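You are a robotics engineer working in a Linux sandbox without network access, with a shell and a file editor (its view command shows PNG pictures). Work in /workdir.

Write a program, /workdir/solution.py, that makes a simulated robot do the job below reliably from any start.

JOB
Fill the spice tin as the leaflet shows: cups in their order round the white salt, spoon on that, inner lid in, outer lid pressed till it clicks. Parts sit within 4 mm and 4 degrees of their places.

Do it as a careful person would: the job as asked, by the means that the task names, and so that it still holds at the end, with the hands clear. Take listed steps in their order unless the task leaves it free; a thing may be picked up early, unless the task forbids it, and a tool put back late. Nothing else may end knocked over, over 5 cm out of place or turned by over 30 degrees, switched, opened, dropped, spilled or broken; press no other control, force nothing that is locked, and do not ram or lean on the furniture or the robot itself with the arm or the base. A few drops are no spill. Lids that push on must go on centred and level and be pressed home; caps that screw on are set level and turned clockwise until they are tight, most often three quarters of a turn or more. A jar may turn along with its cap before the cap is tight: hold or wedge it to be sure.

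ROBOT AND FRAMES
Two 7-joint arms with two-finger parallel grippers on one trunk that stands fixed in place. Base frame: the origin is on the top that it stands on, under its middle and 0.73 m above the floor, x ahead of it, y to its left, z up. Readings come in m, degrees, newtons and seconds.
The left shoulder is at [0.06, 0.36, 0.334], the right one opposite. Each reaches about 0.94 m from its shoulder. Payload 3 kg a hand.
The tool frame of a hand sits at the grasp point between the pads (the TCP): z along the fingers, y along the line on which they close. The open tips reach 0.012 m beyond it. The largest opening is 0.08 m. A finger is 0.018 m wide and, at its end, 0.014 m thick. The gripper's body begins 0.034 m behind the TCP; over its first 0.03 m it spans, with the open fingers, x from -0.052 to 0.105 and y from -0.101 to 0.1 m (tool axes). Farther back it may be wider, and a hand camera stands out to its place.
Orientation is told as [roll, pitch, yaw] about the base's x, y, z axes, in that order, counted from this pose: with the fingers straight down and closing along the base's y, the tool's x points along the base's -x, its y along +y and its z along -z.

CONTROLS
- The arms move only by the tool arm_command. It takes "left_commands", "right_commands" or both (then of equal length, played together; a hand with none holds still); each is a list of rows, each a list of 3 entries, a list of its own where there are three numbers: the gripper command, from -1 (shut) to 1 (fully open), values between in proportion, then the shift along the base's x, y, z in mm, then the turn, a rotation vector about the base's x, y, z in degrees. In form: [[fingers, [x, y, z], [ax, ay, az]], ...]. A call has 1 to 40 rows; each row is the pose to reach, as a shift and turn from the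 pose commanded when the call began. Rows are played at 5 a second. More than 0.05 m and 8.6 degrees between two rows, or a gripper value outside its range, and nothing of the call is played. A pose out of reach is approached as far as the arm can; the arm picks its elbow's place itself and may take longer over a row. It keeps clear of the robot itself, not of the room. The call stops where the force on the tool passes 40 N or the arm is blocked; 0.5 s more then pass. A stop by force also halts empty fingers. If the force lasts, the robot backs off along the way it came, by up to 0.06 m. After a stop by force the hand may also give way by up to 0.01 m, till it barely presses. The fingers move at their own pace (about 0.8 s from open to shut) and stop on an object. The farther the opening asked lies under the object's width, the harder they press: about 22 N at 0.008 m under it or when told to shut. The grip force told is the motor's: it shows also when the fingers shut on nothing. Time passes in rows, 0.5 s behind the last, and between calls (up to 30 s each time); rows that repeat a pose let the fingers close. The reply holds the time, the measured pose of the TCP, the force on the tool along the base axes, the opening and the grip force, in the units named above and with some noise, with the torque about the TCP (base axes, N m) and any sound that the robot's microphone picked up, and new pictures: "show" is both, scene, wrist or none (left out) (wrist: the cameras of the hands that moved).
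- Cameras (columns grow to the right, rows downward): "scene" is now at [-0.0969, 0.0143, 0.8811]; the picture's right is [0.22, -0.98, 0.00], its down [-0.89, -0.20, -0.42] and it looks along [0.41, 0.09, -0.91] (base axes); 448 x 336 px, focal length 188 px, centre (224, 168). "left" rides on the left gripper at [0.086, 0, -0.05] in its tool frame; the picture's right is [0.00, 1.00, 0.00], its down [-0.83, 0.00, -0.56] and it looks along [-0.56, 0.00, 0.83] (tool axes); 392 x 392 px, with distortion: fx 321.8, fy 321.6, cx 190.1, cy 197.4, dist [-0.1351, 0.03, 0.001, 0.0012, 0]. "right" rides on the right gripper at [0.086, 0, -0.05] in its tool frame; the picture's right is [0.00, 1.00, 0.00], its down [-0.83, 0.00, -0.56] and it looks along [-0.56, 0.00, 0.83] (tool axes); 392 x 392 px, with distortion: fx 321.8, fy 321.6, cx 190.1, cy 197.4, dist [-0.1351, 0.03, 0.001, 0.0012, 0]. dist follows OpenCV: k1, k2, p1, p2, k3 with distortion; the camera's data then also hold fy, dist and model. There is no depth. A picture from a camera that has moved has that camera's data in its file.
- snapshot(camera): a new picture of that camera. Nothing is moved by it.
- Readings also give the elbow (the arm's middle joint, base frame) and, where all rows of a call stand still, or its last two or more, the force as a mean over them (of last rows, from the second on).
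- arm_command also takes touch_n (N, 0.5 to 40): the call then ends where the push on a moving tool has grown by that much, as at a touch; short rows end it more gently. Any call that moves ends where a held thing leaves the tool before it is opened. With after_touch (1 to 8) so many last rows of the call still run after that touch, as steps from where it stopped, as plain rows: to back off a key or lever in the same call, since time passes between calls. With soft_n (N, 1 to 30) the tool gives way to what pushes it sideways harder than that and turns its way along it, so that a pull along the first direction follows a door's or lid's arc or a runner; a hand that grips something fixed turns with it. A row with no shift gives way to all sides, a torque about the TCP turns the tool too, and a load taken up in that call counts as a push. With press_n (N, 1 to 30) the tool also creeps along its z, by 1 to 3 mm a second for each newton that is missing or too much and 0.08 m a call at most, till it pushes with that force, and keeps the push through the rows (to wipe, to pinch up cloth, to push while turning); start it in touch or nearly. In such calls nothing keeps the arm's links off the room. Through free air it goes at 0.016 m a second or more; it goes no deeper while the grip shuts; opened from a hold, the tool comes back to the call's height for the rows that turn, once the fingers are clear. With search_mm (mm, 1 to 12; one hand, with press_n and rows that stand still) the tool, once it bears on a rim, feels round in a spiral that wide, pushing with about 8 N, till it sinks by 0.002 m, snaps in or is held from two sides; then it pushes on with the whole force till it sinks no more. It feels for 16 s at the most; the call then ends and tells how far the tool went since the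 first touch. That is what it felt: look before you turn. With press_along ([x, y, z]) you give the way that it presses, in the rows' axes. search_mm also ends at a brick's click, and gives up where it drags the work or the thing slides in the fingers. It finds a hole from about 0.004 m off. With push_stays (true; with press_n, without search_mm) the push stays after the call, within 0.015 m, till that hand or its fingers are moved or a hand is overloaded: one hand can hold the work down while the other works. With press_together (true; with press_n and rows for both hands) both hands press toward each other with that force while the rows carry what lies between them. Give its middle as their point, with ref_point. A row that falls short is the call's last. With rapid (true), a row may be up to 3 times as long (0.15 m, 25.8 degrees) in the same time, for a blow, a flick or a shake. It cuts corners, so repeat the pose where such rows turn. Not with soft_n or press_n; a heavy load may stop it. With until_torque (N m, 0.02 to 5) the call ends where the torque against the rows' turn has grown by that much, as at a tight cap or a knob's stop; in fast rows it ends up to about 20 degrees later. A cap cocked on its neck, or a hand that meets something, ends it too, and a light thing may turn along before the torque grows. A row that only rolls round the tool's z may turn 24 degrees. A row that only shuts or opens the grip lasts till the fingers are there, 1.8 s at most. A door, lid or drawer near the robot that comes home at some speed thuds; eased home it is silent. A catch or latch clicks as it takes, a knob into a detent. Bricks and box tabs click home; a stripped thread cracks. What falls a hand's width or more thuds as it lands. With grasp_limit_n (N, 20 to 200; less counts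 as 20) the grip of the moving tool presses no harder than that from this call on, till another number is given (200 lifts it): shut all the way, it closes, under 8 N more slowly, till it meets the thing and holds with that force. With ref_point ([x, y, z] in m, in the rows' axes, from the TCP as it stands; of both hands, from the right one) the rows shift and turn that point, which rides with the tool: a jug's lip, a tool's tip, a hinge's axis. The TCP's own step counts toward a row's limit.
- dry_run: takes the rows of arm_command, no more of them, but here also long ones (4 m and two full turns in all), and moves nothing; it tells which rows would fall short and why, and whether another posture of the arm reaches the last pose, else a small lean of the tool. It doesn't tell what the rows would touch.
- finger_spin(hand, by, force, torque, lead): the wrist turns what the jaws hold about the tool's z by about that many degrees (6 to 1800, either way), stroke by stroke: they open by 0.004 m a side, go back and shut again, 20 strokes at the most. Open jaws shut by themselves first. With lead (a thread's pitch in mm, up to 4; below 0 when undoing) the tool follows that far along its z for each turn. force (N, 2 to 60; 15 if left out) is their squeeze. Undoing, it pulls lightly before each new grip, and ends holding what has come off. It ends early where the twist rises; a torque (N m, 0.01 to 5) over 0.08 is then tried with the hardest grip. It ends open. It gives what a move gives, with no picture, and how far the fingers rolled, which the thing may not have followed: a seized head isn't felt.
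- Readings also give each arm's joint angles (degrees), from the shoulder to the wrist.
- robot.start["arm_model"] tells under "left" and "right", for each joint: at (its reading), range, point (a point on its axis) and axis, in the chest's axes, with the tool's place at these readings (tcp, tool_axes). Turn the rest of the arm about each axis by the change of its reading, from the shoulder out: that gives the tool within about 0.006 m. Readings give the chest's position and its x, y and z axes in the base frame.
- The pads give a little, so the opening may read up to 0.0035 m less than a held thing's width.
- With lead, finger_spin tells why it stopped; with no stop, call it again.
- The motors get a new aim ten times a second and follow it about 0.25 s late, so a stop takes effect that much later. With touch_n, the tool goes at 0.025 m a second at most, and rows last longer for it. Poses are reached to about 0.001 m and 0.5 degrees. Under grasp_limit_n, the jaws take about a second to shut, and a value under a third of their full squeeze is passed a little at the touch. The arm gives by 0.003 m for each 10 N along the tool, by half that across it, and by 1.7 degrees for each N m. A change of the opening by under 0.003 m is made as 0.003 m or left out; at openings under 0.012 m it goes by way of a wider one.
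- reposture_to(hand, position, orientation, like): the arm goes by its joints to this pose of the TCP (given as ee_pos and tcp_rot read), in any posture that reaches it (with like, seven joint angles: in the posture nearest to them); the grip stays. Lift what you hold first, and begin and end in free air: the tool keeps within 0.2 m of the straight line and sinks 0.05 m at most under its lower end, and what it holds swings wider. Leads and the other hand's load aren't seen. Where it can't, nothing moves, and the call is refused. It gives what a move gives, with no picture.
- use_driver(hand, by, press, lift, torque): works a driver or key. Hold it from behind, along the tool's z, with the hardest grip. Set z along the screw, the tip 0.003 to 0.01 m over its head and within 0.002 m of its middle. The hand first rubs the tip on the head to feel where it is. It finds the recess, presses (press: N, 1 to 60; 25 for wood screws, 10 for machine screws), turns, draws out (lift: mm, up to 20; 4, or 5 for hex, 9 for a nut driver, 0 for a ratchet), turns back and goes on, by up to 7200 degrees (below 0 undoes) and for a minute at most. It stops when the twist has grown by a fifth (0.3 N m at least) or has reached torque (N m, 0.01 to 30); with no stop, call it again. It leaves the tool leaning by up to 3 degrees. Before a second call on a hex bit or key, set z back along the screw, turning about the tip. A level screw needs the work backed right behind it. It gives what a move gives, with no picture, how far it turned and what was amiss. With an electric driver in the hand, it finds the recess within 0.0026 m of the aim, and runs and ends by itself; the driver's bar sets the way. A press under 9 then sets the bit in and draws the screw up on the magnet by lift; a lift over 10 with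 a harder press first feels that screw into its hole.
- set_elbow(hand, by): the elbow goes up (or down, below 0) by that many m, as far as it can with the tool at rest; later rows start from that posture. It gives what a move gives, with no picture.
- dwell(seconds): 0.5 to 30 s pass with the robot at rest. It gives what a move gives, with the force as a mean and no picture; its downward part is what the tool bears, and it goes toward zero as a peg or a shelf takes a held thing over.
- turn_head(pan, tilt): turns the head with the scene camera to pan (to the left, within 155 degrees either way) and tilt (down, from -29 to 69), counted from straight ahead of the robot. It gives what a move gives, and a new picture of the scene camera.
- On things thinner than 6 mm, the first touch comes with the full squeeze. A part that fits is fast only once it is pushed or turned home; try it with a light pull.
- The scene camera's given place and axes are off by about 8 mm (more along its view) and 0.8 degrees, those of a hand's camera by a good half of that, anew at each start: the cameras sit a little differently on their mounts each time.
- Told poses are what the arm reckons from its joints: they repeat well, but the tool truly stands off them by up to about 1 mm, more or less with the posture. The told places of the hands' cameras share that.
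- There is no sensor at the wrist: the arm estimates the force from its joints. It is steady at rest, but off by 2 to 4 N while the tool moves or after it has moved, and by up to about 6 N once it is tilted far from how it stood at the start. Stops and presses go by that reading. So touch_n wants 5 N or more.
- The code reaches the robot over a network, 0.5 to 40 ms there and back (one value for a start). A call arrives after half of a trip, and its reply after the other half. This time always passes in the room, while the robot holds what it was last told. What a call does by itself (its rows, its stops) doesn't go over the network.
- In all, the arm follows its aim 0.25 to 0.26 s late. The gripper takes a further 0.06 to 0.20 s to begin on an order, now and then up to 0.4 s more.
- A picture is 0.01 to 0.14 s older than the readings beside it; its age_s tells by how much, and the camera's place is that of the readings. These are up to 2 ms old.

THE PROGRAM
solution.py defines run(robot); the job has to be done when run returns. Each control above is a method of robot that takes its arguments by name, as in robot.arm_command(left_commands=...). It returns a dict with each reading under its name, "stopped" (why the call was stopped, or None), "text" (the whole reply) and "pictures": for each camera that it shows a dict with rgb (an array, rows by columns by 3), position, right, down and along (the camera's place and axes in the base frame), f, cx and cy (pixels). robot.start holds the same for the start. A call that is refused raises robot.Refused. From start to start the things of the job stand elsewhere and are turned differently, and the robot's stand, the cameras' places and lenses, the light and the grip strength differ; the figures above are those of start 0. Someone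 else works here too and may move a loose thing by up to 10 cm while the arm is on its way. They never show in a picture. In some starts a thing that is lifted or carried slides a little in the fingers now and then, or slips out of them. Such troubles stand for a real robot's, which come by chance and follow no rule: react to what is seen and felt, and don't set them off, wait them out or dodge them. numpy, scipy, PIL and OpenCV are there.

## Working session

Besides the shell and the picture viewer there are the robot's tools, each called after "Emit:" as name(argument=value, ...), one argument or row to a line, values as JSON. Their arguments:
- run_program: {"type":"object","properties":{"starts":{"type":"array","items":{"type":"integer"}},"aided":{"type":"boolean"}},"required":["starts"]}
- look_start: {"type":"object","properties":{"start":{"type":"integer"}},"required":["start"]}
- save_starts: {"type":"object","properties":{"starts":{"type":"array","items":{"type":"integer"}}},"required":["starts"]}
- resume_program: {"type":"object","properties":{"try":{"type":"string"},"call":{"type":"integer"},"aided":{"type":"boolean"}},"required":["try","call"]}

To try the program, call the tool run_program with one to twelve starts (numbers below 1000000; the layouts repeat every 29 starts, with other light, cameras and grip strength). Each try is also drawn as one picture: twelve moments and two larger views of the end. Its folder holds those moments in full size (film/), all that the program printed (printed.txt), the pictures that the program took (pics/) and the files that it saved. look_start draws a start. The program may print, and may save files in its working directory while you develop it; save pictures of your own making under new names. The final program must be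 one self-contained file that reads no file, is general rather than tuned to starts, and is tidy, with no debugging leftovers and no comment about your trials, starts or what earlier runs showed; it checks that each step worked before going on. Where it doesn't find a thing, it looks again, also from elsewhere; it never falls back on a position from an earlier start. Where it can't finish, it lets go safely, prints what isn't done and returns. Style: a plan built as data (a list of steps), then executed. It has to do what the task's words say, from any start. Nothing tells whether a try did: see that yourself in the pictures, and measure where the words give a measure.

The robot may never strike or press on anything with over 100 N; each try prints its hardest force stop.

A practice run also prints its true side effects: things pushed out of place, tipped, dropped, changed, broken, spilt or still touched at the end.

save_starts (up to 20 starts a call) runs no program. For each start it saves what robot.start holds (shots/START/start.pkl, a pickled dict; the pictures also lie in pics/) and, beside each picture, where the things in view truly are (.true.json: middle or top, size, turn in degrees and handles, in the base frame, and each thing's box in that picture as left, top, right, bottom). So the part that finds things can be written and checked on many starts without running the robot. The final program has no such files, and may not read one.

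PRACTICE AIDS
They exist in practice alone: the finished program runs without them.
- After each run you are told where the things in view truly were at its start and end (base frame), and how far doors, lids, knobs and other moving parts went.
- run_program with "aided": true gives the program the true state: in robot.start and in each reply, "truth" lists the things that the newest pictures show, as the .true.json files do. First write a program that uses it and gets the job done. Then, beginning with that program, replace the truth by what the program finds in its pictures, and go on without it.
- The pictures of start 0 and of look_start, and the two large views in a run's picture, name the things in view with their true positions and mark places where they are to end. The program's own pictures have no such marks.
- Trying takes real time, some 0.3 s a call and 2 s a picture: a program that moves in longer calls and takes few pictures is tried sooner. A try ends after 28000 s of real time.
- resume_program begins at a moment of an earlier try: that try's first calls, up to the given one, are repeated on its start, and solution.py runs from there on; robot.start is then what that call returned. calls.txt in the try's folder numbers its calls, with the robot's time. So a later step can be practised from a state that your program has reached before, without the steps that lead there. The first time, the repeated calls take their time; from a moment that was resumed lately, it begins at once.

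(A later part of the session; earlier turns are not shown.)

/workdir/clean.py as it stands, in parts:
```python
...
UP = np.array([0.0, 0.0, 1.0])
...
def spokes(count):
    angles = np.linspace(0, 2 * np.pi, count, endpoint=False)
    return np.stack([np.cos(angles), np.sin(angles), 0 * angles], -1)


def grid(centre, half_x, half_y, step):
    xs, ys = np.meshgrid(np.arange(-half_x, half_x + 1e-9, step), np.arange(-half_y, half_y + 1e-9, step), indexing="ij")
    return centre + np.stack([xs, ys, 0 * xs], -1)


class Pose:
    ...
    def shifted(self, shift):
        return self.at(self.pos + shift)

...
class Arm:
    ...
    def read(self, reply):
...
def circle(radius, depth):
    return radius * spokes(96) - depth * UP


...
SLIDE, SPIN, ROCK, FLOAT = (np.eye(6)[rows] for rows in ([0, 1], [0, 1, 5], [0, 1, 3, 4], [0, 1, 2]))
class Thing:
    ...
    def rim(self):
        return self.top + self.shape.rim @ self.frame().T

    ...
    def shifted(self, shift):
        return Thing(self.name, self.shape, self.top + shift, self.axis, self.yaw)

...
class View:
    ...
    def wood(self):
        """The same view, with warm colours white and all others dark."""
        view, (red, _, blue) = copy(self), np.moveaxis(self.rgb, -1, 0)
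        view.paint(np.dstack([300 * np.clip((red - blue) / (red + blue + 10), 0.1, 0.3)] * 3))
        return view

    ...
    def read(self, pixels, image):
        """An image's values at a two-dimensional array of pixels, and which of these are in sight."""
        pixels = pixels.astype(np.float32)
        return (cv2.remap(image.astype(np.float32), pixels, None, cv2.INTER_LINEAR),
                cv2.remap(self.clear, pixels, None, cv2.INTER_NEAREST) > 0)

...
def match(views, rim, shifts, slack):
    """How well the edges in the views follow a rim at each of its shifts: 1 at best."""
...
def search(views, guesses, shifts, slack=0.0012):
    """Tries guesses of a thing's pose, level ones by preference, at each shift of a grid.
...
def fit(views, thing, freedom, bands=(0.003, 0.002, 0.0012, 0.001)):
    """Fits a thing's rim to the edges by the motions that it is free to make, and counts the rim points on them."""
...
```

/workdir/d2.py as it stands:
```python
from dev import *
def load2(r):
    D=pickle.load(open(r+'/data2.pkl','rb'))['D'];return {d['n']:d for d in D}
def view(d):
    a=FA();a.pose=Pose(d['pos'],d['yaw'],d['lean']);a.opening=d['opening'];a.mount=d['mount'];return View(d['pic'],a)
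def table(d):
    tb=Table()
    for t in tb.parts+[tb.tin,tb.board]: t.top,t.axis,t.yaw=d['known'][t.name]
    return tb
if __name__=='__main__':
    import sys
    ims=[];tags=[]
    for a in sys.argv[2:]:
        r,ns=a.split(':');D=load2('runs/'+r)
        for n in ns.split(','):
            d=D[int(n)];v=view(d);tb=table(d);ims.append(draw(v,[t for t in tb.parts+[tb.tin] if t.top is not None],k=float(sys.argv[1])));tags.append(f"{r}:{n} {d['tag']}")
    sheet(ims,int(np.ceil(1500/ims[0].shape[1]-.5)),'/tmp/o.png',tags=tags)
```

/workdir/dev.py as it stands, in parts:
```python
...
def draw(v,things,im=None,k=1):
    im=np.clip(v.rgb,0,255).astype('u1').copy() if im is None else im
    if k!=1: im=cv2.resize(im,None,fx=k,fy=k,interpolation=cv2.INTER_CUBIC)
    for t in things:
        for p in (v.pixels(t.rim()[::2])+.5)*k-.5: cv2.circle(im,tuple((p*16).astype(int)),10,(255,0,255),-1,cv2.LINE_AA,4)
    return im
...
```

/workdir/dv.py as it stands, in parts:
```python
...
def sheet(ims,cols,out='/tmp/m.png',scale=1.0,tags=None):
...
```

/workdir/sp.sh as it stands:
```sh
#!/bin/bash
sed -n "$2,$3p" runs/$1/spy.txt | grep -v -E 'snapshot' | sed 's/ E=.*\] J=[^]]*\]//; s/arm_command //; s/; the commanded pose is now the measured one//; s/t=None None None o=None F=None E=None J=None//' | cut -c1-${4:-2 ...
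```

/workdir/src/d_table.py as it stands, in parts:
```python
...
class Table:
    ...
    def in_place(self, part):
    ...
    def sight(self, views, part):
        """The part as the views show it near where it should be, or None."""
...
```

View /tmp/o.png

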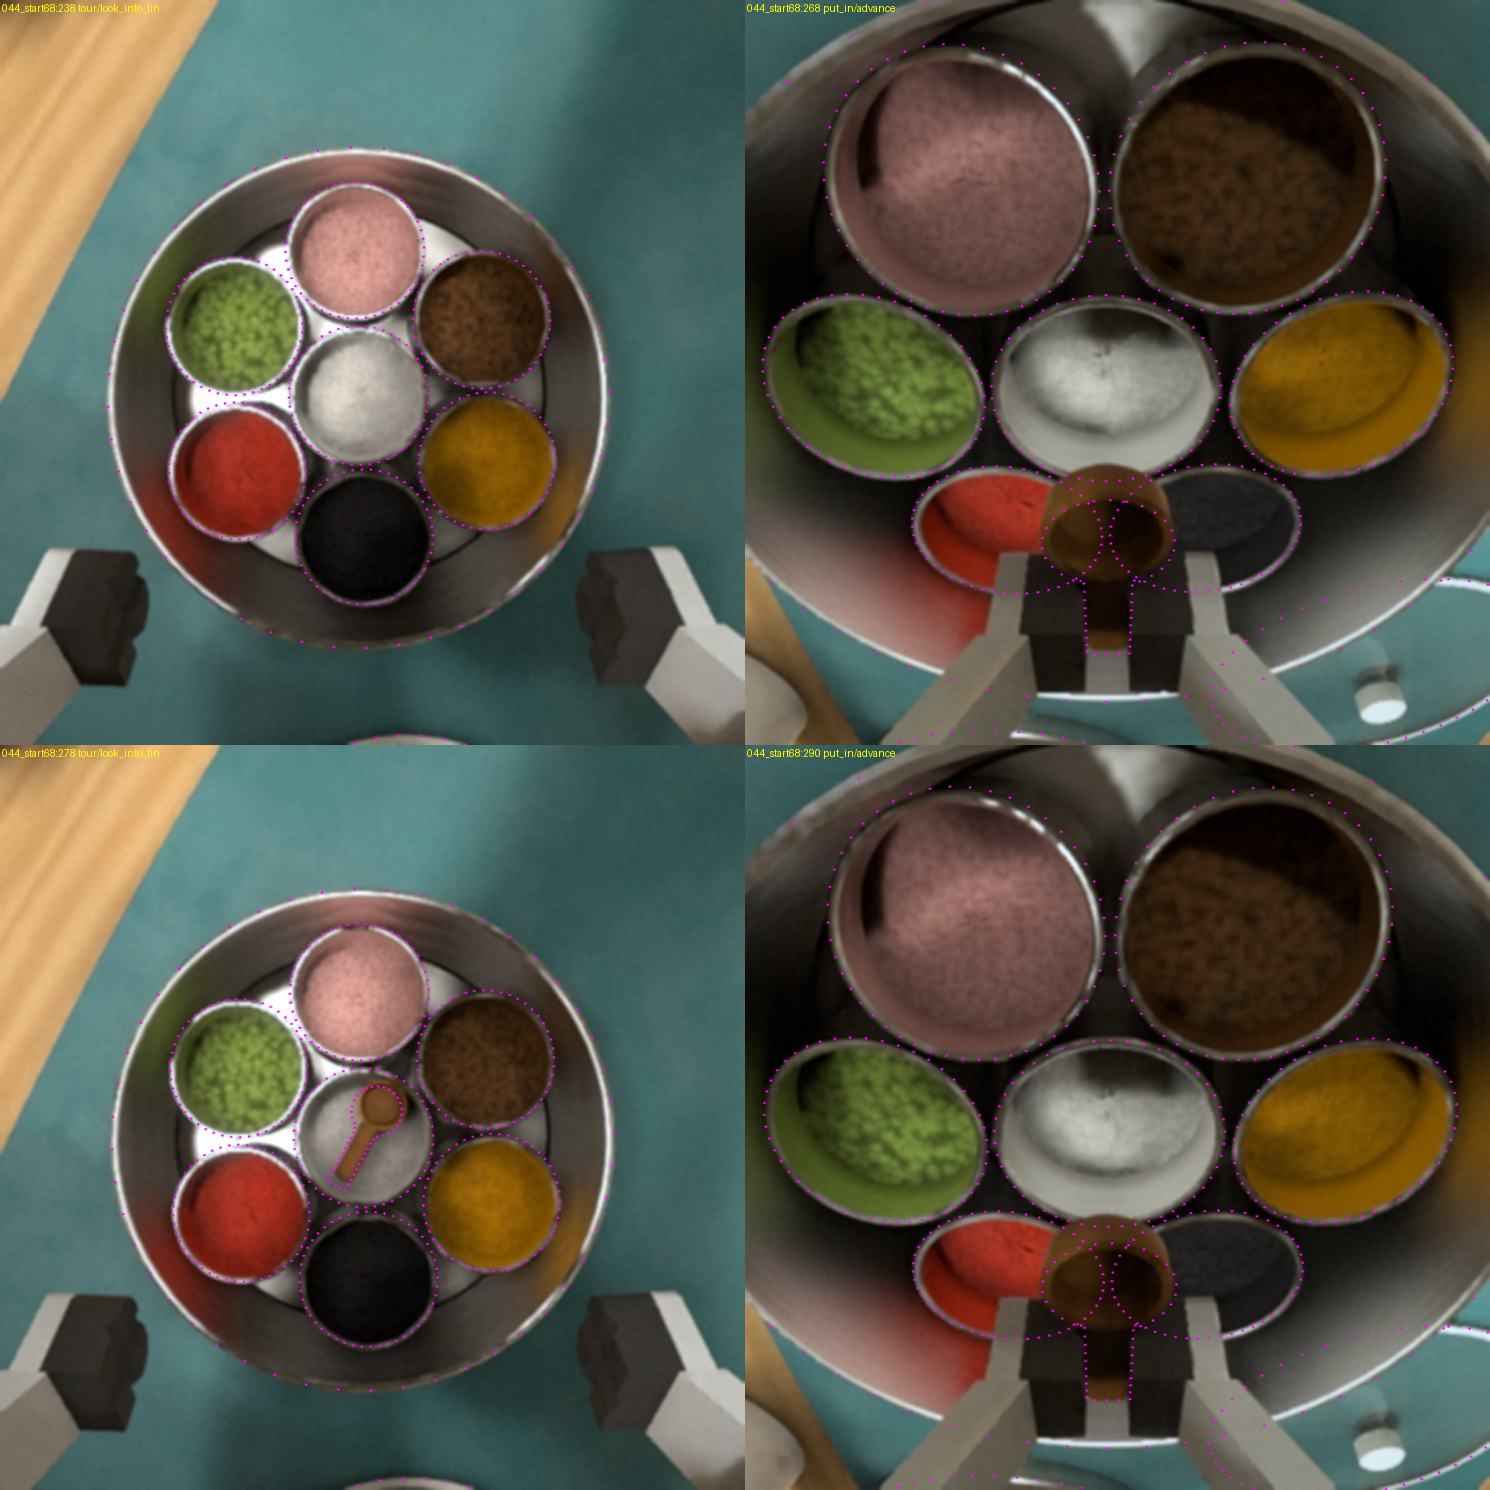

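```bash
cd /workdir && cat > h2.py <<'E'
from d2 import *
import glob,re,sys
ims=[];tags=[]
for r in sorted(glob.glob('runs/039_start*')+glob.glob('runs/044_start*')):
    D=load2(r);L=open(r+'/log.txt').read().split('\n')
    for i,l in enumerate(L):
        if 'inspect spoo' in l:
            n=int(l.split()[0]);res=l.split('spoo')[1][:22]
            c=[k for k in D if k<n and D[k]['tag'].startswith('put_in')]
            d=D[max(c)];v=view(d);tb=table(d)
            salt=tb.sight([v],tb.salt)
            v.clear[:]=1
            out=[]
            for vv in (v.wood(),v):
                ax=v.arm.pose.axes
                guesses=[tb.spoon.shifted(z*UP) for z in np.arange(-0.004,0.0041,0.001)]
                f=search([vv],guesses,grid(0,0.009,0.009,0.0005),0.0004)
                if not f: out.append(None);continue
                s,g=f[0]
                t,sh=fit([vv],g,FLOAT,(0.001,0.0006))
                out.append((round(s,2),1000*(g.top-tb.spoon.top),1000*(t.top-tb.spoon.top),round(sh,2)))
            print(r.split('start')[1],res,L[i-1].split()[2],'salt',None if salt is None else 1000*(salt.top-tb.salt.top)[:2],*[' '.join(map(str,o)) if o else None for o in out],sep=' | ')
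            im=draw(v,[t],k=3)
            ims.append(im[230*3:392*3,130*3:250*3]);tags.append(f"{r.split('start')[1]}:{max(c)} {res}")
sheet(ims[12:],5,'/tmp/o2.png',tags=tags[12:])
E
python3 h2.py
```

```text
55 | [-1.5  1.5]88.8 | -0.4 | salt | [-0.27  0.24] | 0.54 [-1.  0.  1.] [-1.16  3.95  2.7 ] 0.39 | 0.61 [-1. -3. -1.] [-1.21 -2.41 -0.36] 0.54
57 | [-0.   1.2]90.0 | -0.1 | salt | [-0.06 -0.49] | 0.63 [-0.5 -2.5  0. ] [-0.54  1.36  2.06] 0.51 | 0.61 [ 0. -5. -3.] [-0.39 -2.13 -0.18] 0.61
58 | [-1.3  2.9]90.5 NOT DO | -0.1 | salt | [0.05 0.07] | 0.62 [-1.  2.  1.] [-1.14  3.43  1.49] 0.46 | 0.64 [-1.5 -4.5 -4. ] [-1.1  -2.89 -2.43] 0.61
59 | [-1.8  2.8]88.2 NOT DO | -0.2 | salt | [ 0.09 -0.26] | 0.53 [-1.  -0.5  0. ] [-0.6   0.18  0.44] 0.28 | 0.58 [-0.5 -2.  -1. ] [-0.34 -0.64  0.13] 0.58
60 | [0.1 1.1]88.6 | -0.3 | salt | [-0.87 -0.21] | 0.57 [-1.5 -5.  -2. ] [-1.67  1.67  1.79] 0.43 | 0.6 [-2. -7. -4.] [-1.81 -3.16 -1.12] 0.52
61 | [-2.9  1.1]89.2 NOT DO | -0.1 | salt | [-1.01  1.35] | 0.54 [-1.5  5.5  3. ] [-1.3   3.43  1.81] 0.42 | 0.61 [-2.  -5.5 -4. ] [-1.54 -0.5  -0.36] 0.5
61 | [0.4 1.1]93.2 NOT DONE | 0.1 | salt | [-4.01  2.92] | 0.56 [-1.5 -2.5 -2. ] [-1.34  2.97  0.96] 0.39 | 0.61 [-2. -5. -4.] [-1.32 -3.91 -3.23] 0.58
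61 | [-1.2  1. ]90.4 | -0.1 | salt | [-1.32  1.94] | 0.55 [-1. -2. -1.] [-1.21  2.76  1.46] 0.38 | 0.61 [-1.  -5.5 -4. ] [-1.1   0.6  -0.25] 0.69
62 | [0.2 1.7]89.6 | -0.0 | salt | [-0.07  0.46] | 0.55 [-1.   0.5  0. ] [-0.98  0.63  0.41] 0.48 | 0.57 [-1. -2. -2.] [-0.98  0.25 -0.01] 0.73
63 | [-3.5  2. ]89.9 NOT DO | -0.2 | salt | [0.81 0.22] | 0.61 [-1.5 -2.  -1. ] [-1.39  4.92  3.31] 0.45 | 0.59 [-2. -4. -3.] [-1.43 -1.55 -0.94] 0.57
63 | [-1.9  2.7]89.8 NOT DO | -0.3 | salt | [-2.72 -0.02] | 0.64 [-1. -3. -1.] [-1.06  1.91  1.64] 0.58 | 0.6 [-1.5 -3.  -2. ] [-1.09  1.96  1.18] 0.65
63 | [1.1 4.3]89.5 NOT DONE | -0.0 | salt | [-4.24 -2.23] | 0.51 [-0.5  9.  -3. ] [-0.51  4.85 -1.34] 0.54 | 0.45 [-0.5  9.  -3. ] [-0.41  1.56  2.22] 0.46
63 | [0.2 1.3]90.3 | -0.0 | salt | [-1.93  1.55] | 0.58 [-1. -1. -1.] [-1.13  3.48  2.32] 0.46 | 0.6 [-1. -5. -4.] [-1.36 -2.5  -1.82] 0.53
64 | [-1.3 -0.4]89.3 | -0.2 | salt | [1.08 0.52] | 0.51 [ 0.5 -6.  -2. ] [ 0.37 -0.84  0.35] 0.41 | 0.55 [ 0.5 -6.  -3. ] [ 0.78 -2.09 -0.24] 0.56
70 | [-1.4  2.4]86.5 NOT DO | 2.1 | salt | [0.2  0.11] | 0.47 [ 0. -1.  0.] [-0.07  3.7   2.82] 0.36 | 0.55 [ 0. -4. -2.] [0.11 1.64 1.26] 0.69
70 | [0.4 1.9]90.9 | 0.0 | salt | [-1.79 -0.06] | 0.51 [-0.5 -0.5  0. ] [-0.33  3.19  2.22] 0.45 | 0.58 [ 0. -2. -1.] [-0.24  2.3   1.37] 0.71
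63 | [0.3 0.1]90.4 | -0.1 | salt | [-0.97  0.41] | 0.57 [-1.  -0.5  0. ] [-1.12  3.98  3.3 ] 0.45 | 0.6 [-1.5 -6.  -4. ] [-1.17  0.28  0.18] 0.69
65 | [0.2 0.7]88.8 | 2.5 | salt | [ 0.05 -0.16] | 0.56 [-1.   1.5  0. ] [-0.76  0.33 -1.05] 0.48 | 0.52 [-1.  -2.5 -3. ] [-0.68 -0.99 -2.28] 0.56
67 | [1.9 1.7]88.1 | -0.1 | salt | [-1.95  0.22] | 0.59 [-0.5 -1.   0. ] [-0.3  -0.41  0.3 ] 0.49 | 0.6 [ 0.  -4.5 -3. ] [-0.28 -1.85 -0.48] 0.59
68 | [0.6 4.5]89.3 NOT DONE | -0.0 | salt | [-0.06 -0.28] | 0.5 [ 0.  -1.5 -2. ] [-0.24  3.5   2.06] 0.38 | 0.59 [ 0.  -3.5 -4. ] [-0.21  1.8   0.13] 0.73
68 | [-0.9  1.9]88.4 | 0.1 | salt | [-0.03  0.71] | 0.5 [ 0. -2. -1.] [-0.32  0.89  1.13] 0.41 | 0.57 [ 0. -2. -1.] [-0.36  0.6   0.36] 0.77
69 | [1.1 1. ]89.9 | -0.1 | salt | [-0.79  0.37] | 0.56 [-0.5  4.   2. ] [-0.44 -1.08 -1.47] 0.55 | 0.6 [-0.5 -4.  -4. ] [-0.57  2.28  0.89] 0.67
71 | [-1.   1.2]89.3 | -0.3 | salt | [ 0.93 -0.08] | 0.59 [0.  4.5 3. ] [0.09 1.45 1.34] 0.46 | 0.56 [ 0.5 -5.5 -4. ] [ 0.15 -3.58 -2.02] 0.58
72 | [-1.3 -0.1]88.8 | -0.5 | salt | [-0.02  0.71] | 0.6 [-1.5  3.   2. ] [-1.25  1.63  1.37] 0.5 | 0.62 [-1.5 -5.5 -4. ] [-1.2  -3.51 -2.09] 0.5
73 | [-0.7  1.6]90.2 | -0.0 | salt | [0.16 0.19] | 0.56 [0.  0.5 1. ] [-0.13 -0.1   0.37] 0.48 | 0.6 [-0.5 -5.  -3. ] [-0.03 -3.3  -1.34] 0.59
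74 | [-0.9  5.1]87.0 NOT DO | -1.4 | salt | [-0.1   0.69] | 0.47 [-1.   5.5  1. ] [-0.96  6.27  1.57] 0.44 | 0.67 [-0.5 -1.  -4. ] [-0.86  7.    1.7 ] 0.61
74 | [-0.7 -0.2]78.6 NOT DO | -0.2 | salt | [-0.36  5.54] | 0.51 [ 0.  -2.5 -3. ] [-0.44  2.92  0.06] 0.44 | 0.58 [ 0. -3. -4.] [-0.53  1.21 -1.31] 0.71
75 | [0.2 1.2]90.0 | -0.1 | salt | [-0.22 -0.05] | 0.63 [ 0. -3. -1.] [-0.16 -0.37  0.1 ] 0.54 | 0.56 [ 0. -3. -1.] [-0.16 -4.12 -1.84] 0.55
76 | [0.1 0.7]89.7 | -0.4 | salt | [0.47 0.1 ] | 0.57 [-0.5 -1.5  0. ] [-0.26 -1.26 -0.48] 0.42 | 0.59 [ 0.5 -5.  -3. ] [-0.12 -4.49 -1.88] 0.61
77 | [1.3 6.3]90.3 NOT DONE | 0.9 | salt | [-0.91 -0.53] | 0.59 [-1.  8.  1.] [-0.98  5.99 -0.26] 0.54 | 0.64 [-1.  4. -2.] [-1.27 11.38  2.98] 0.43
77 | [0.3 0.6]89.5 | 0.2 | salt | [-1.38  2.2 ] | 0.62 [-1.   1.5  1. ] [-1.08  0.51  0.36] 0.59 | 0.59 [-1. -6. -4.] [-1.1  -3.87 -2.14] 0.55
```

```bash
cd /workdir && grep -B4 "TROUBLE the tin" runs/044_start71/log.txt runs/044_start73/log.txt | cut -c1-200; python3 - <<'E'
from d2 import *
for r,n in(('71',75),('73',79),('73',143)):
    D=load2('runs/044_start'+r);print(r,n,[(k,D[k]['tag']) for k in D if n-8<k<=n])
E
grep -h "tin left" runs/044_start71/log.txt runs/044_start73/log.txt;  python3 d2.py 1.3 044_start71:75 044_start73:79,143
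```

```text
runs/044_start71/log.txt-62   sight turmeric [209.5, 16.6, 50.0] t0@0 [-0.1 -0.9  0. ]
runs/044_start71/log.txt-65 TAKE turmeric left yaw -126 lean 0 size (0.017, 0.021)
runs/044_start71/log.txt-67   sight turmeric [209.9, 16.2, 50.0] t0@0 [ 0.4 -0.4  0. ]
runs/044_start71/log.txt-69   sight turmeric [209.3, 16.9, 50.0] t0@0 [-0.6  0.7  0. ]
runs/044_start71/log.txt:75 TROUBLE the tin has moved
--
runs/044_start73/log.txt-63   sight turmeric [203.8, -129.1, 50.0] t0@0 [ 0.8 -0.1  0. ]
runs/044_start73/log.txt-69 TAKE turmeric left yaw 1 lean 0 size (0.017, 0.021)
runs/044_start73/log.txt-71   sight turmeric [203.6, -128.8, 50.0] t0@0 [-0.1  0.3  0. ]
runs/044_start73/log.txt-73   sight turmeric [203.9, -129.0, 50.0] t0@0 [ 0.3 -0.2  0. ]
runs/044_start73/log.txt:79 TROUBLE the tin has moved
--
runs/044_start73/log.txt-126     outer lid [263.9, -298.7, 49.0] t0@0
runs/044_start73/log.txt-133 TAKE turmeric left yaw 1 lean 0 size (0.017, 0.021)
runs/044_start73/log.txt-135   sight turmeric [203.4, -129.6, 50.0] t0@0 [-0.7  0.7  0. ]
runs/044_start73/log.txt-137   sight turmeric [203.5, -130.1, 50.0] t0@0 [ 0.2 -0.5  0. ]
runs/044_start73/log.txt:143 TROUBLE the tin has moved
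71 75 [(69, 'confirm/take'), (75, 'put_in/advance')]
73 79 [(73, 'confirm/take'), (79, 'put_in/advance')]
73 143 [(137, 'confirm/take'), (143, 'put_in/advance')]
41   tin left [346.9, 80.0, 82.0] t0@0 [-0.5  0.5  1.8 -0.1  0.1  0.6]
119   tin left [346.7, 79.9, 82.0] t0@0 [-0.2  1.1  1.7 -0.   0.1  0.2]
42   tin left [339.8, -10.7, 82.0] t0@0 [-2.6 -0.3  5.8 -0.5  0.2 -0. ]
123   tin left [339.8, -10.6, 82.0] t0@0 [-2.1  0.5  5.8 -0.4  0.1 -0.1]
187   tin left [339.9, -10.7, 82.0] t0@0 [-2.1  0.3  5.7 -0.4  0.   0. ]
437   tin left [339.9, -10.7, 82.0] t0@0 [-2.4 -0.   5.7 -0.5  0.2 -0.2]
```

View /tmp/o.png

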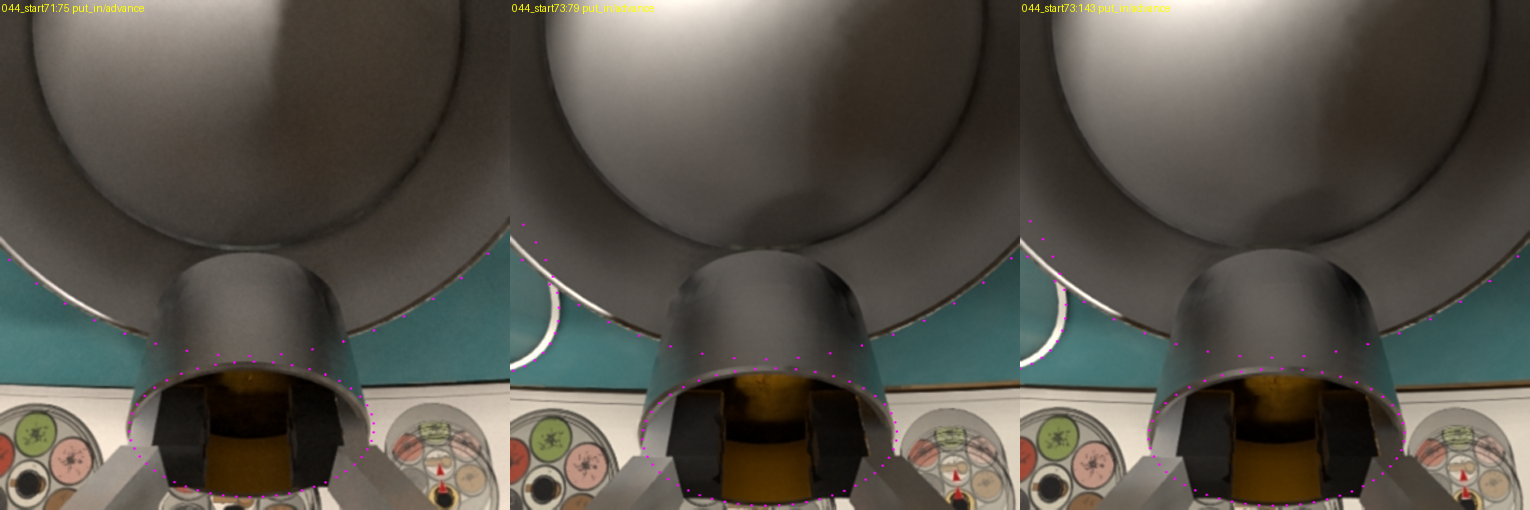

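```bash
cd /workdir && cat > h3.py <<'E'
from d2 import *
import glob,re,sys
# radius of the floor's edge
for r,n in(('71',75),('73',79)):
    d=load2('runs/044_start'+r)[n];v=view(d);tb=table(d)
    for dep in (0.064,0.066,0.068):
        print(r,dep,[(round(1000*rad,1),round(float(match([v],tb.tin.top+circle(rad,dep),np.zeros((1,3)),0.0008)[0]),2)) for rad in np.arange(0.080,0.0885,0.001)])
shifts = grid(0, 0.012, 0.012, 0.001).reshape(-1, 3)
res=[]
for r in sorted(glob.glob('runs/044_start*')):
    D=load2(r);o=[]
    for n,d in D.items():
        if not d['tag'].startswith('put_in'): continue
        v=view(d);tb=table(d)
        marks=[tb.tin]+[c for c in tb.cups if tb.in_place(c)]
        if len(marks)>2: continue
        s=sum(match([v],m.rim()[::3],shifts,0.0008) for m in marks)
        o.append(f"{n}:{len(marks)} {s.max():.2f} {1000*np.linalg.norm(shifts[s.argmax()]):.1f}")
    print(r,o)
E
python3 h3.py
```

```text
71 0.064 [(np.float64(80.0), 0.5), (np.float64(81.0), 0.56), (np.float64(82.0), 0.57), (np.float64(83.0), 0.55), (np.float64(84.0), 0.53), (np.float64(85.0), 0.47), (np.float64(86.0), 0.37), (np.float64(87.0), 0.26), (np.float64(88.0), 0.16)]
71 0.066 [(np.float64(80.0), 0.4), (np.float64(81.0), 0.49), (np.float64(82.0), 0.55), (np.float64(83.0), 0.57), (np.float64(84.0), 0.55), (np.float64(85.0), 0.54), (np.float64(86.0), 0.48), (np.float64(87.0), 0.38), (np.float64(88.0), 0.28)]
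71 0.068 [(np.float64(80.0), 0.26), (np.float64(81.0), 0.39), (np.float64(82.0), 0.49), (np.float64(83.0), 0.54), (np.float64(84.0), 0.56), (np.float64(85.0), 0.54), (np.float64(86.0), 0.53), (np.float64(87.0), 0.49), (np.float64(88.0), 0.4)]
73 0.064 [(np.float64(80.0), 0.57), (np.float64(81.0), 0.65), (np.float64(82.0), 0.68), (np.float64(83.0), 0.68), (np.float64(84.0), 0.62), (np.float64(85.0), 0.5), (np.float64(86.0), 0.37), (np.float64(87.0), 0.25), (np.float64(88.0), 0.15)]
73 0.066 [(np.float64(80.0), 0.4), (np.float64(81.0), 0.56), (np.float64(82.0), 0.64), (np.float64(83.0), 0.67), (np.float64(84.0), 0.68), (np.float64(85.0), 0.62), (np.float64(86.0), 0.53), (np.float64(87.0), 0.4), (np.float64(88.0), 0.28)]
73 0.068 [(np.float64(80.0), 0.24), (np.float64(81.0), 0.38), (np.float64(82.0), 0.54), (np.float64(83.0), 0.62), (np.float64(84.0), 0.66), (np.float64(85.0), 0.67), (np.float64(86.0), 0.63), (np.float64(87.0), 0.55), (np.float64(88.0), 0.43)]
runs/044_start63 ['76:1 0.75 1.0', '117:2 1.04 0.0']
runs/044_start65 ['105:1 0.53 1.0', '128:2 1.00 2.0']
runs/044_start67 ['57:1 0.66 1.4', '98:2 1.07 1.4']
runs/044_start68 ['58:1 0.76 1.0', '81:2 1.12 2.2']
runs/044_start69 ['57:1 0.79 0.0', '80:2 1.11 1.4']
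runs/044_start71 ['75:1 0.25 6.1', '134:1 0.30 4.2', '157:2 1.17 1.0']
runs/044_start72 ['58:1 0.46 1.0', '99:2 1.05 1.4']
runs/044_start73 ['79:1 0.27 5.8', '143:1 0.25 5.8', '207:1 0.26 4.2', '233:2 1.08 1.0']
runs/044_start74 ['58:1 0.56 4.2', '200:2 1.08 1.4']
runs/044_start75 ['75:1 0.25 4.5', '97:2 0.73 2.2', '142:2 1.22 1.4']
runs/044_start76 ['58:1 0.34 3.2', '81:2 1.00 1.0']
runs/044_start77 ['59:1 0.62 1.0', '100:2 0.99 1.4']
```

```bash
cd /workdir && cat > h3.py <<'E'
from d2 import *
import glob,re,sys
shifts = grid(0, 0.012, 0.012, 0.001).reshape(-1, 3)
def stands(tb,v,off):
    rims=[m.rim() for m in [tb.tin]+[c for c in tb.cups if tb.in_place(c)]]+[tb.tin.top+circle(0.0835,0.066)]
    s=sum(match([v],rim[::3]+off,shifts,0.0008) for rim in rims)
    return s.max(),1000*np.linalg.norm(shifts[s.argmax()])
worst=[];fa=[]
for r in sorted(glob.glob('runs/044_start*')):
    D=load2(r);o=[]
    for n,d in D.items():
        if not d['tag'].startswith('put_in'): continue
        v=view(d);tb=table(d)
        s,m=stands(tb,v,0);k=sum(map(tb.in_place,tb.cups))
        o.append(f"{k}:{s:.2f}/{m:.1f}")
        if k<3 or k==7:
          for dist in (0.01,0.03,0.07):
            for off in dist*spokes(3):
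                s,m=stands(tb,v,off)
                if m<5.5 and s>0.3: fa.append((r[-2:],n,k,dist,round(s,2),round(m,1)))
    print(r[-2:],*o)
print(len(fa),fa)
E
python3 h3.py | sed 's/np.float64//g'
```

```text
63 0:1.14/0.0 1:1.61/0.0 2:2.32/0.0 3:3.09/0.0 4:2.30/2.2 5:2.39/1.4 6:3.01/1.0 7:6.52/0.0
65 0:0.86/1.0 1:1.41/1.0 2:2.27/1.0 3:2.66/0.0 4:1.82/1.0 5:2.53/1.0 6:3.00/0.0 7:5.97/0.0
67 0:0.96/1.4 1:1.53/2.0 2:2.26/0.0 3:2.90/0.0 4:2.46/2.8 4:3.11/3.2 5:2.34/1.0 5:3.97/1.4 6:3.00/2.8 7:6.26/1.4
68 0:1.21/1.4 1:1.67/1.0 2:2.52/1.0 3:3.12/0.0 4:2.56/1.0 5:2.66/0.0 6:3.17/2.2 7:6.49/0.0 7:6.50/0.0
69 0:1.28/0.0 1:1.64/1.0 2:2.45/0.0 3:3.03/1.4 4:2.34/2.0 5:2.62/1.0 6:3.20/2.2 7:6.43/0.0
71 0:0.81/1.4 0:0.81/1.0 1:1.48/1.0 2:1.99/1.4 3:2.29/1.4 4:2.32/1.0 5:3.75/1.4 6:3.00/2.0 7:5.89/1.4
72 0:0.77/1.0 1:1.51/1.4 2:2.42/1.0 3:2.98/1.0 4:2.54/1.0 5:2.29/2.2 6:2.97/1.4 7:6.22/1.0
73 0:0.89/1.0 0:0.89/1.0 0:0.87/1.0 1:1.53/0.0 2:1.99/1.0 3:1.90/2.2 4:2.14/1.4 5:2.46/1.0 6:2.96/1.4 7:6.34/0.0
74 0:0.88/4.2 1:1.72/1.0 2:2.35/1.0 3:2.85/1.0 4:2.03/1.4 5:2.57/2.0 6:3.17/1.4 7:6.48/0.0 7:6.06/0.0
75 0:0.82/1.4 1:1.21/2.2 1:1.50/1.0 3:2.63/0.0 4:2.23/1.4 5:3.55/0.0 5:3.64/1.0 6:2.82/2.2 7:6.07/1.0
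76 0:0.68/2.2 1:1.52/1.0 2:2.27/1.4 3:2.68/0.0 4:2.26/0.0 5:2.75/0.0 6:2.97/1.0 7:6.01/0.0
77 0:0.93/1.0 1:1.59/1.0 2:2.33/0.0 3:3.01/1.0 4:2.41/1.4 5:2.78/1.0 6:3.16/1.0 7:6.30/1.0 7:6.42/0.0
2 [('71', 180, np.int64(2), 0.03, (0.36), (5.4)), ('73', 233, np.int64(1), 0.03, (0.36), (4.0))]
```

```bash
cd /workdir && sed -n 1,66p runs/044_start74/log.txt | grep -v "^[0-9]*     [a-z]" | cut -c1-170; grep " turmeric \[" runs/044_start74/log.txt | head; ./sp.sh 044_start74 66 80 420;  ./sp.sh 044_start74 118 130 420; ./sp.sh 044_start74 168 185 320
```

```text
0 SURVEY
43   tin left [333.2, -138.7, 82.0] t0@0 [ 1.6 -5.9  1.6 -0.1 -0.1 -0. ]
48 TAKE salt left yaw -57 lean 0 size (0.017, 0.021)
50   sight salt [220.8, 109.4, 50.0] t0@0 [0.3 0.7 0. ]
52   sight salt [220.0, 110.1, 50.0] t0@0 [-0.8  0.7  0. ]
61   down 0.1 o 0.0188
68   inspect salt[ 0.9 -0.7]
71 TAKE turmeric left yaw -4 lean 22 size (0.048, 0.058)
73   sight turmeric [128.7, -23.6, 45.5] t23@-179 [-2.5  0.2 -0. ]
75   sight turmeric [124.7, -21.5, 46.1] t26@161 [-4.   2.1  0.5]
77 TROUBLE the hand did not get to the turmeric
78 SURVEY
116   tin left [333.1, -138.9, 82.0] t0@0 [ 1.3 -5.9  1.6 -0.1 -0.1  0. ]
121 TAKE turmeric left yaw -4 lean 22 size (0.048, 0.058)
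123   sight turmeric [129.5, -24.1, 45.4] t22@-179 [-1.8 -0.7 -0.2]
125   sight turmeric [123.5, -21.3, 46.3] t28@157 [-5.9  2.8  0.9]
127 TROUBLE the hand did not get to the turmeric
128 SURVEY
165   tin left [332.7, -139.1, 82.0] t0@0 [ 0.7 -3.2  0.7  0.5 -0.   0.1]
172 TAKE turmeric left yaw -5 lean 31 size (0.048, 0.058)
174   sight turmeric [130.0, -25.1, 45.7] t24@-167 [ 2.7 -2.5  0. ]
176   sight turmeric [129.5, -23.8, 45.7] t24@172 [-0.5  1.3  0. ]
183   down 1.8 o 0.0524
188   sight turmeric [192.5, 24.2, 50.0] t0@0 [0.6 0.6 0. ]
190 TAKE turmeric left yaw -68 lean 0 size (0.017, 0.021)
192   sight turmeric [192.4, 23.6, 50.0] t0@0 [-0.  -0.6  0. ]
194   sight turmeric [192.1, 23.9, 50.0] t0@0 [-0.3  0.4  0. ]
203   down -0.2 o 0.0195
210   inspect salt[ 0.7 -1. ] turm[-0.4 -0.4]
212 TAKE nigella left yaw -28 lean 0 size (0.017, 0.021)
46     turmeric [131.2, -23.9, 45.5] t23@-178
73   sight turmeric [128.7, -23.6, 45.5] t23@-179 [-2.5  0.2 -0. ]
75   sight turmeric [124.7, -21.5, 46.1] t26@161 [-4.   2.1  0.5]
119     turmeric [131.3, -23.4, 45.6] t24@178
123   sight turmeric [129.5, -24.1, 45.4] t22@-179 [-1.8 -0.7 -0.2]
125   sight turmeric [123.5, -21.3, 46.3] t28@157 [-5.9  2.8  0.9]
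168     turmeric [127.3, -22.5, 45.7] t24@176
174   sight turmeric [130.0, -25.1, 45.7] t24@-167 [ 2.7 -2.5  0. ]
176   sight turmeric [129.5, -23.8, 45.7] t24@172 [-0.5  1.3  0. ]
188   sight turmeric [192.5, 24.2, 50.0] t0@0 [0.6 0.6 0. ]
66 dry_run left {}  every row is in reach
67 left {} t=113.1 [0.3501, -0.1687, 0.1912] [-0.1, 34.0, -61.3] o=0.0799 F=[-0.4, 1.3, 0.0] 
69 left {} t=116.5 [0.1313, -0.0233, 0.1999] [0.0, -0.2, -79.4] o=0.0799 F=[-0.8, 1.2, 0.3] 
70 reposture_to left {'hand': 'left', 'position': [0.13123165280180188, -0.023869655105224985, 0.2], 'orientation': [0, 0, np.float64(-79.47321741670258)], 'like': [np.float64(79.47321741670258), -17.8, 0, 156.2, 0, 39.0, 0]} t=118.3 [0.1309, -0.0235, 0.2001] [-0.2, 0.0, -79.5] o=0.0799 F=[-0.5, 1.2, 2.7] 
71 dry_run left {}  every row is in reach
72 left {} t=122.8 [0.1305, -0.0276, 0.1283] [2.8, -1.0, -4.1] o=0.072 F=[1.1, 0.3, 1.2] 
74 left {'touch_n': 6} t=125.4 [0.1288, -0.0256, 0.0843] [2.3, -0.9, -4.1] o=0.072 F=[-0.1, -0.2, 2.0] 
76 left {'touch_n': 6} t=129.4 [0.1268, -0.0228, 0.0547] [-3.7, -3.2, -5.1] o=0.072 F=[-0.9, 0.7, 1.4] left hand out of reach, approached as far as the arm can: row 17 (row 17: the arm would meet the robot's body; short by 0.004 m and 1.0 degrees)
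77 left {'touch_n': 6} t=130.3 [0.1268, -0.0228, 0.0547] [-3.7, -3.2, -5.1] o=0.072 F=[-0.8, 0.8, 1.3] left hand out of reach, approached as far as the arm can: row 2 (row 2: the arm would meet the robot's body; short by 0.003 m and 1.0 degrees)
78 left {} t=131.2 [0.1245, -0.0201, 0.0969] [-3.7, -3.1, -5.1] o=0.072 F=[-0.2, -1.4, 0.2] 
79 dry_run left {}  every row is in reach
80 left {} t=135.3 [0.4297, 0.2113, 0.3299] [-0.3, 40.1, -0.1] o=0.0799 F=[-1.7, 1.6, 0.8] 
118 left {} t=173.3 [0.3498, -0.1694, 0.1923] [0.2, 33.8, -61.1] o=0.0799 F=[0.5, 2.3, 2.1] 
120 left {} t=198.3 [0.1316, -0.0229, 0.2001] [0.1, -0.2, -79.3] o=0.0799 F=[-0.5, 0.1, 2.8] 
121 dry_run left {}  every row is in reach
122 left {} t=202.2 [0.1293, -0.0251, 0.1291] [1.2, -1.8, -4.2] o=0.072 F=[-0.5, 0.4, 1.9] 
124 left {'touch_n': 6} t=204.8 [0.13, -0.0252, 0.0841] [1.8, -0.3, -3.7] o=0.072 F=[0.1, 0.1, 3.1] 
126 left {'touch_n': 6} t=208.4 [0.1266, -0.0225, 0.0587] [-4.7, -3.6, -5.0] o=0.072 F=[-2.2, -0.6, 2.1] left hand out of reach, approached as far as the arm can: row 15 (row 15: the arm would meet the robot's body; short by 0.004 m and 1.0 degrees)
127 left {'touch_n': 6} t=209.3 [0.1265, -0.0225, 0.0588] [-4.7, -3.6, -5.0] o=0.072 F=[-2.1, -0.6, 2.2] left hand out of reach, approached as far as the arm can: row 2 (row 2: the arm would meet the robot's body; short by 0.004 m and 1.0 degrees)
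128 left {} t=210.2 [0.1247, -0.019, 0.1015] [-4.8, -3.5, -4.9] o=0.072 F=[-1.3, 0.7, 3.0] 
129 dry_run left {}  every row is in reach
130 left {} t=214.9 [0.3802, 0.3108, 0.3201] [-0.2, 40.2, 0.0] o=0.0799 F=[0.3, 0.7, 0.1] 
169 left {} t=275.3 [0.1266, -0.0225, 0.1998] [0.1, 0.2, -80.0] o=0.0799 F=[-1.1, -0.3, 0.7] 
170 dry_run left {}  left hand would fall short: row 5 (row 5: the arm would meet the robot's body; short by 0.007 m and 0.0 degrees; another posture of the arm reaches the last pose)
171 dry_run left {}  left hand would fall short: row 5 (row 5: the arm would meet the robot's body; short by 0.009 m and 0.0 degrees; another posture of the arm reaches the last pose)
172 dry_run left {}  every row is in reach
173 left {} t=279.9 [0.138, -0.0245, 0.1297] [0.5, 7.0, -4.9] o=0.072 F=[-1.1, 1.0, 0.1] 
175 left {'touch_n': 6} t=282.5 [0.1354, -0.03, 0.0837] [7.1, 7.8, -2.7] o=0.072 F=[0.0, 0.8, 0.6] 
177 left {'touch_n': 6} t=287.4 [0.1298, -0.0248, 0.0447] [-0.9, 6.7, -5.5] o=0.072 F=[-0.5, 0.6, 2.5] 
178 left {} t=289.1 [0.1299, -0.0239, 0.0449] [-0.9, 6.7, -5.5] o=0.0524 F=[-1.1, 0.1, 2.7] 
179 left {} t=289.8 [0.1299, -0.0239, 0.0449] [-0.9, 6.7, -5.5] o=0.0524 F=[-1.2, 0.2, 2.8] 
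180 left {} t=291.1 [0.1335, -0.0238, 0.1048] [-0.9, 6.7, -5.5] o=0.0524 F=[-1.4, 1.3, -0.3] 
181 left {} t=293.6 [0.1919, 0.0237, 0.079] [0.3, 30.9, -23.3] o=0.0524 F=[-0.5, 3.2, 2.2] 
182 left {'touch_n': 6} t=296.7 [0.1916, 0.023, 0.054] [0.3, 30.9, -23.3] o=0.0524 F=[0.0, 3.7, 0.2] 
183 left {'touch_n': 6} t=298.5 [0.192, 0.0232, 0.0509] [0.1, 31.0, -23.4] o=0.0524 F=[0.5, 2.7, 1.4] stopped in row 6 (left hand): the force on the tool changed by as much as was asked; the commanded pose now lies on the row's line, as far along as the tool got
184 left {} t=300.0 [0.192, 0.0232, 0.0509] [0.1, 31.0, -23.4] o=0.0683 F=[0.3, 2.6, 1.2] 
185 left {} t=300.7 [0.192, 0.0232, 0.0509] [0.1, 31.0, -23.4] o=0.0683 F=[0.3, 2.6, 1.2] 
```

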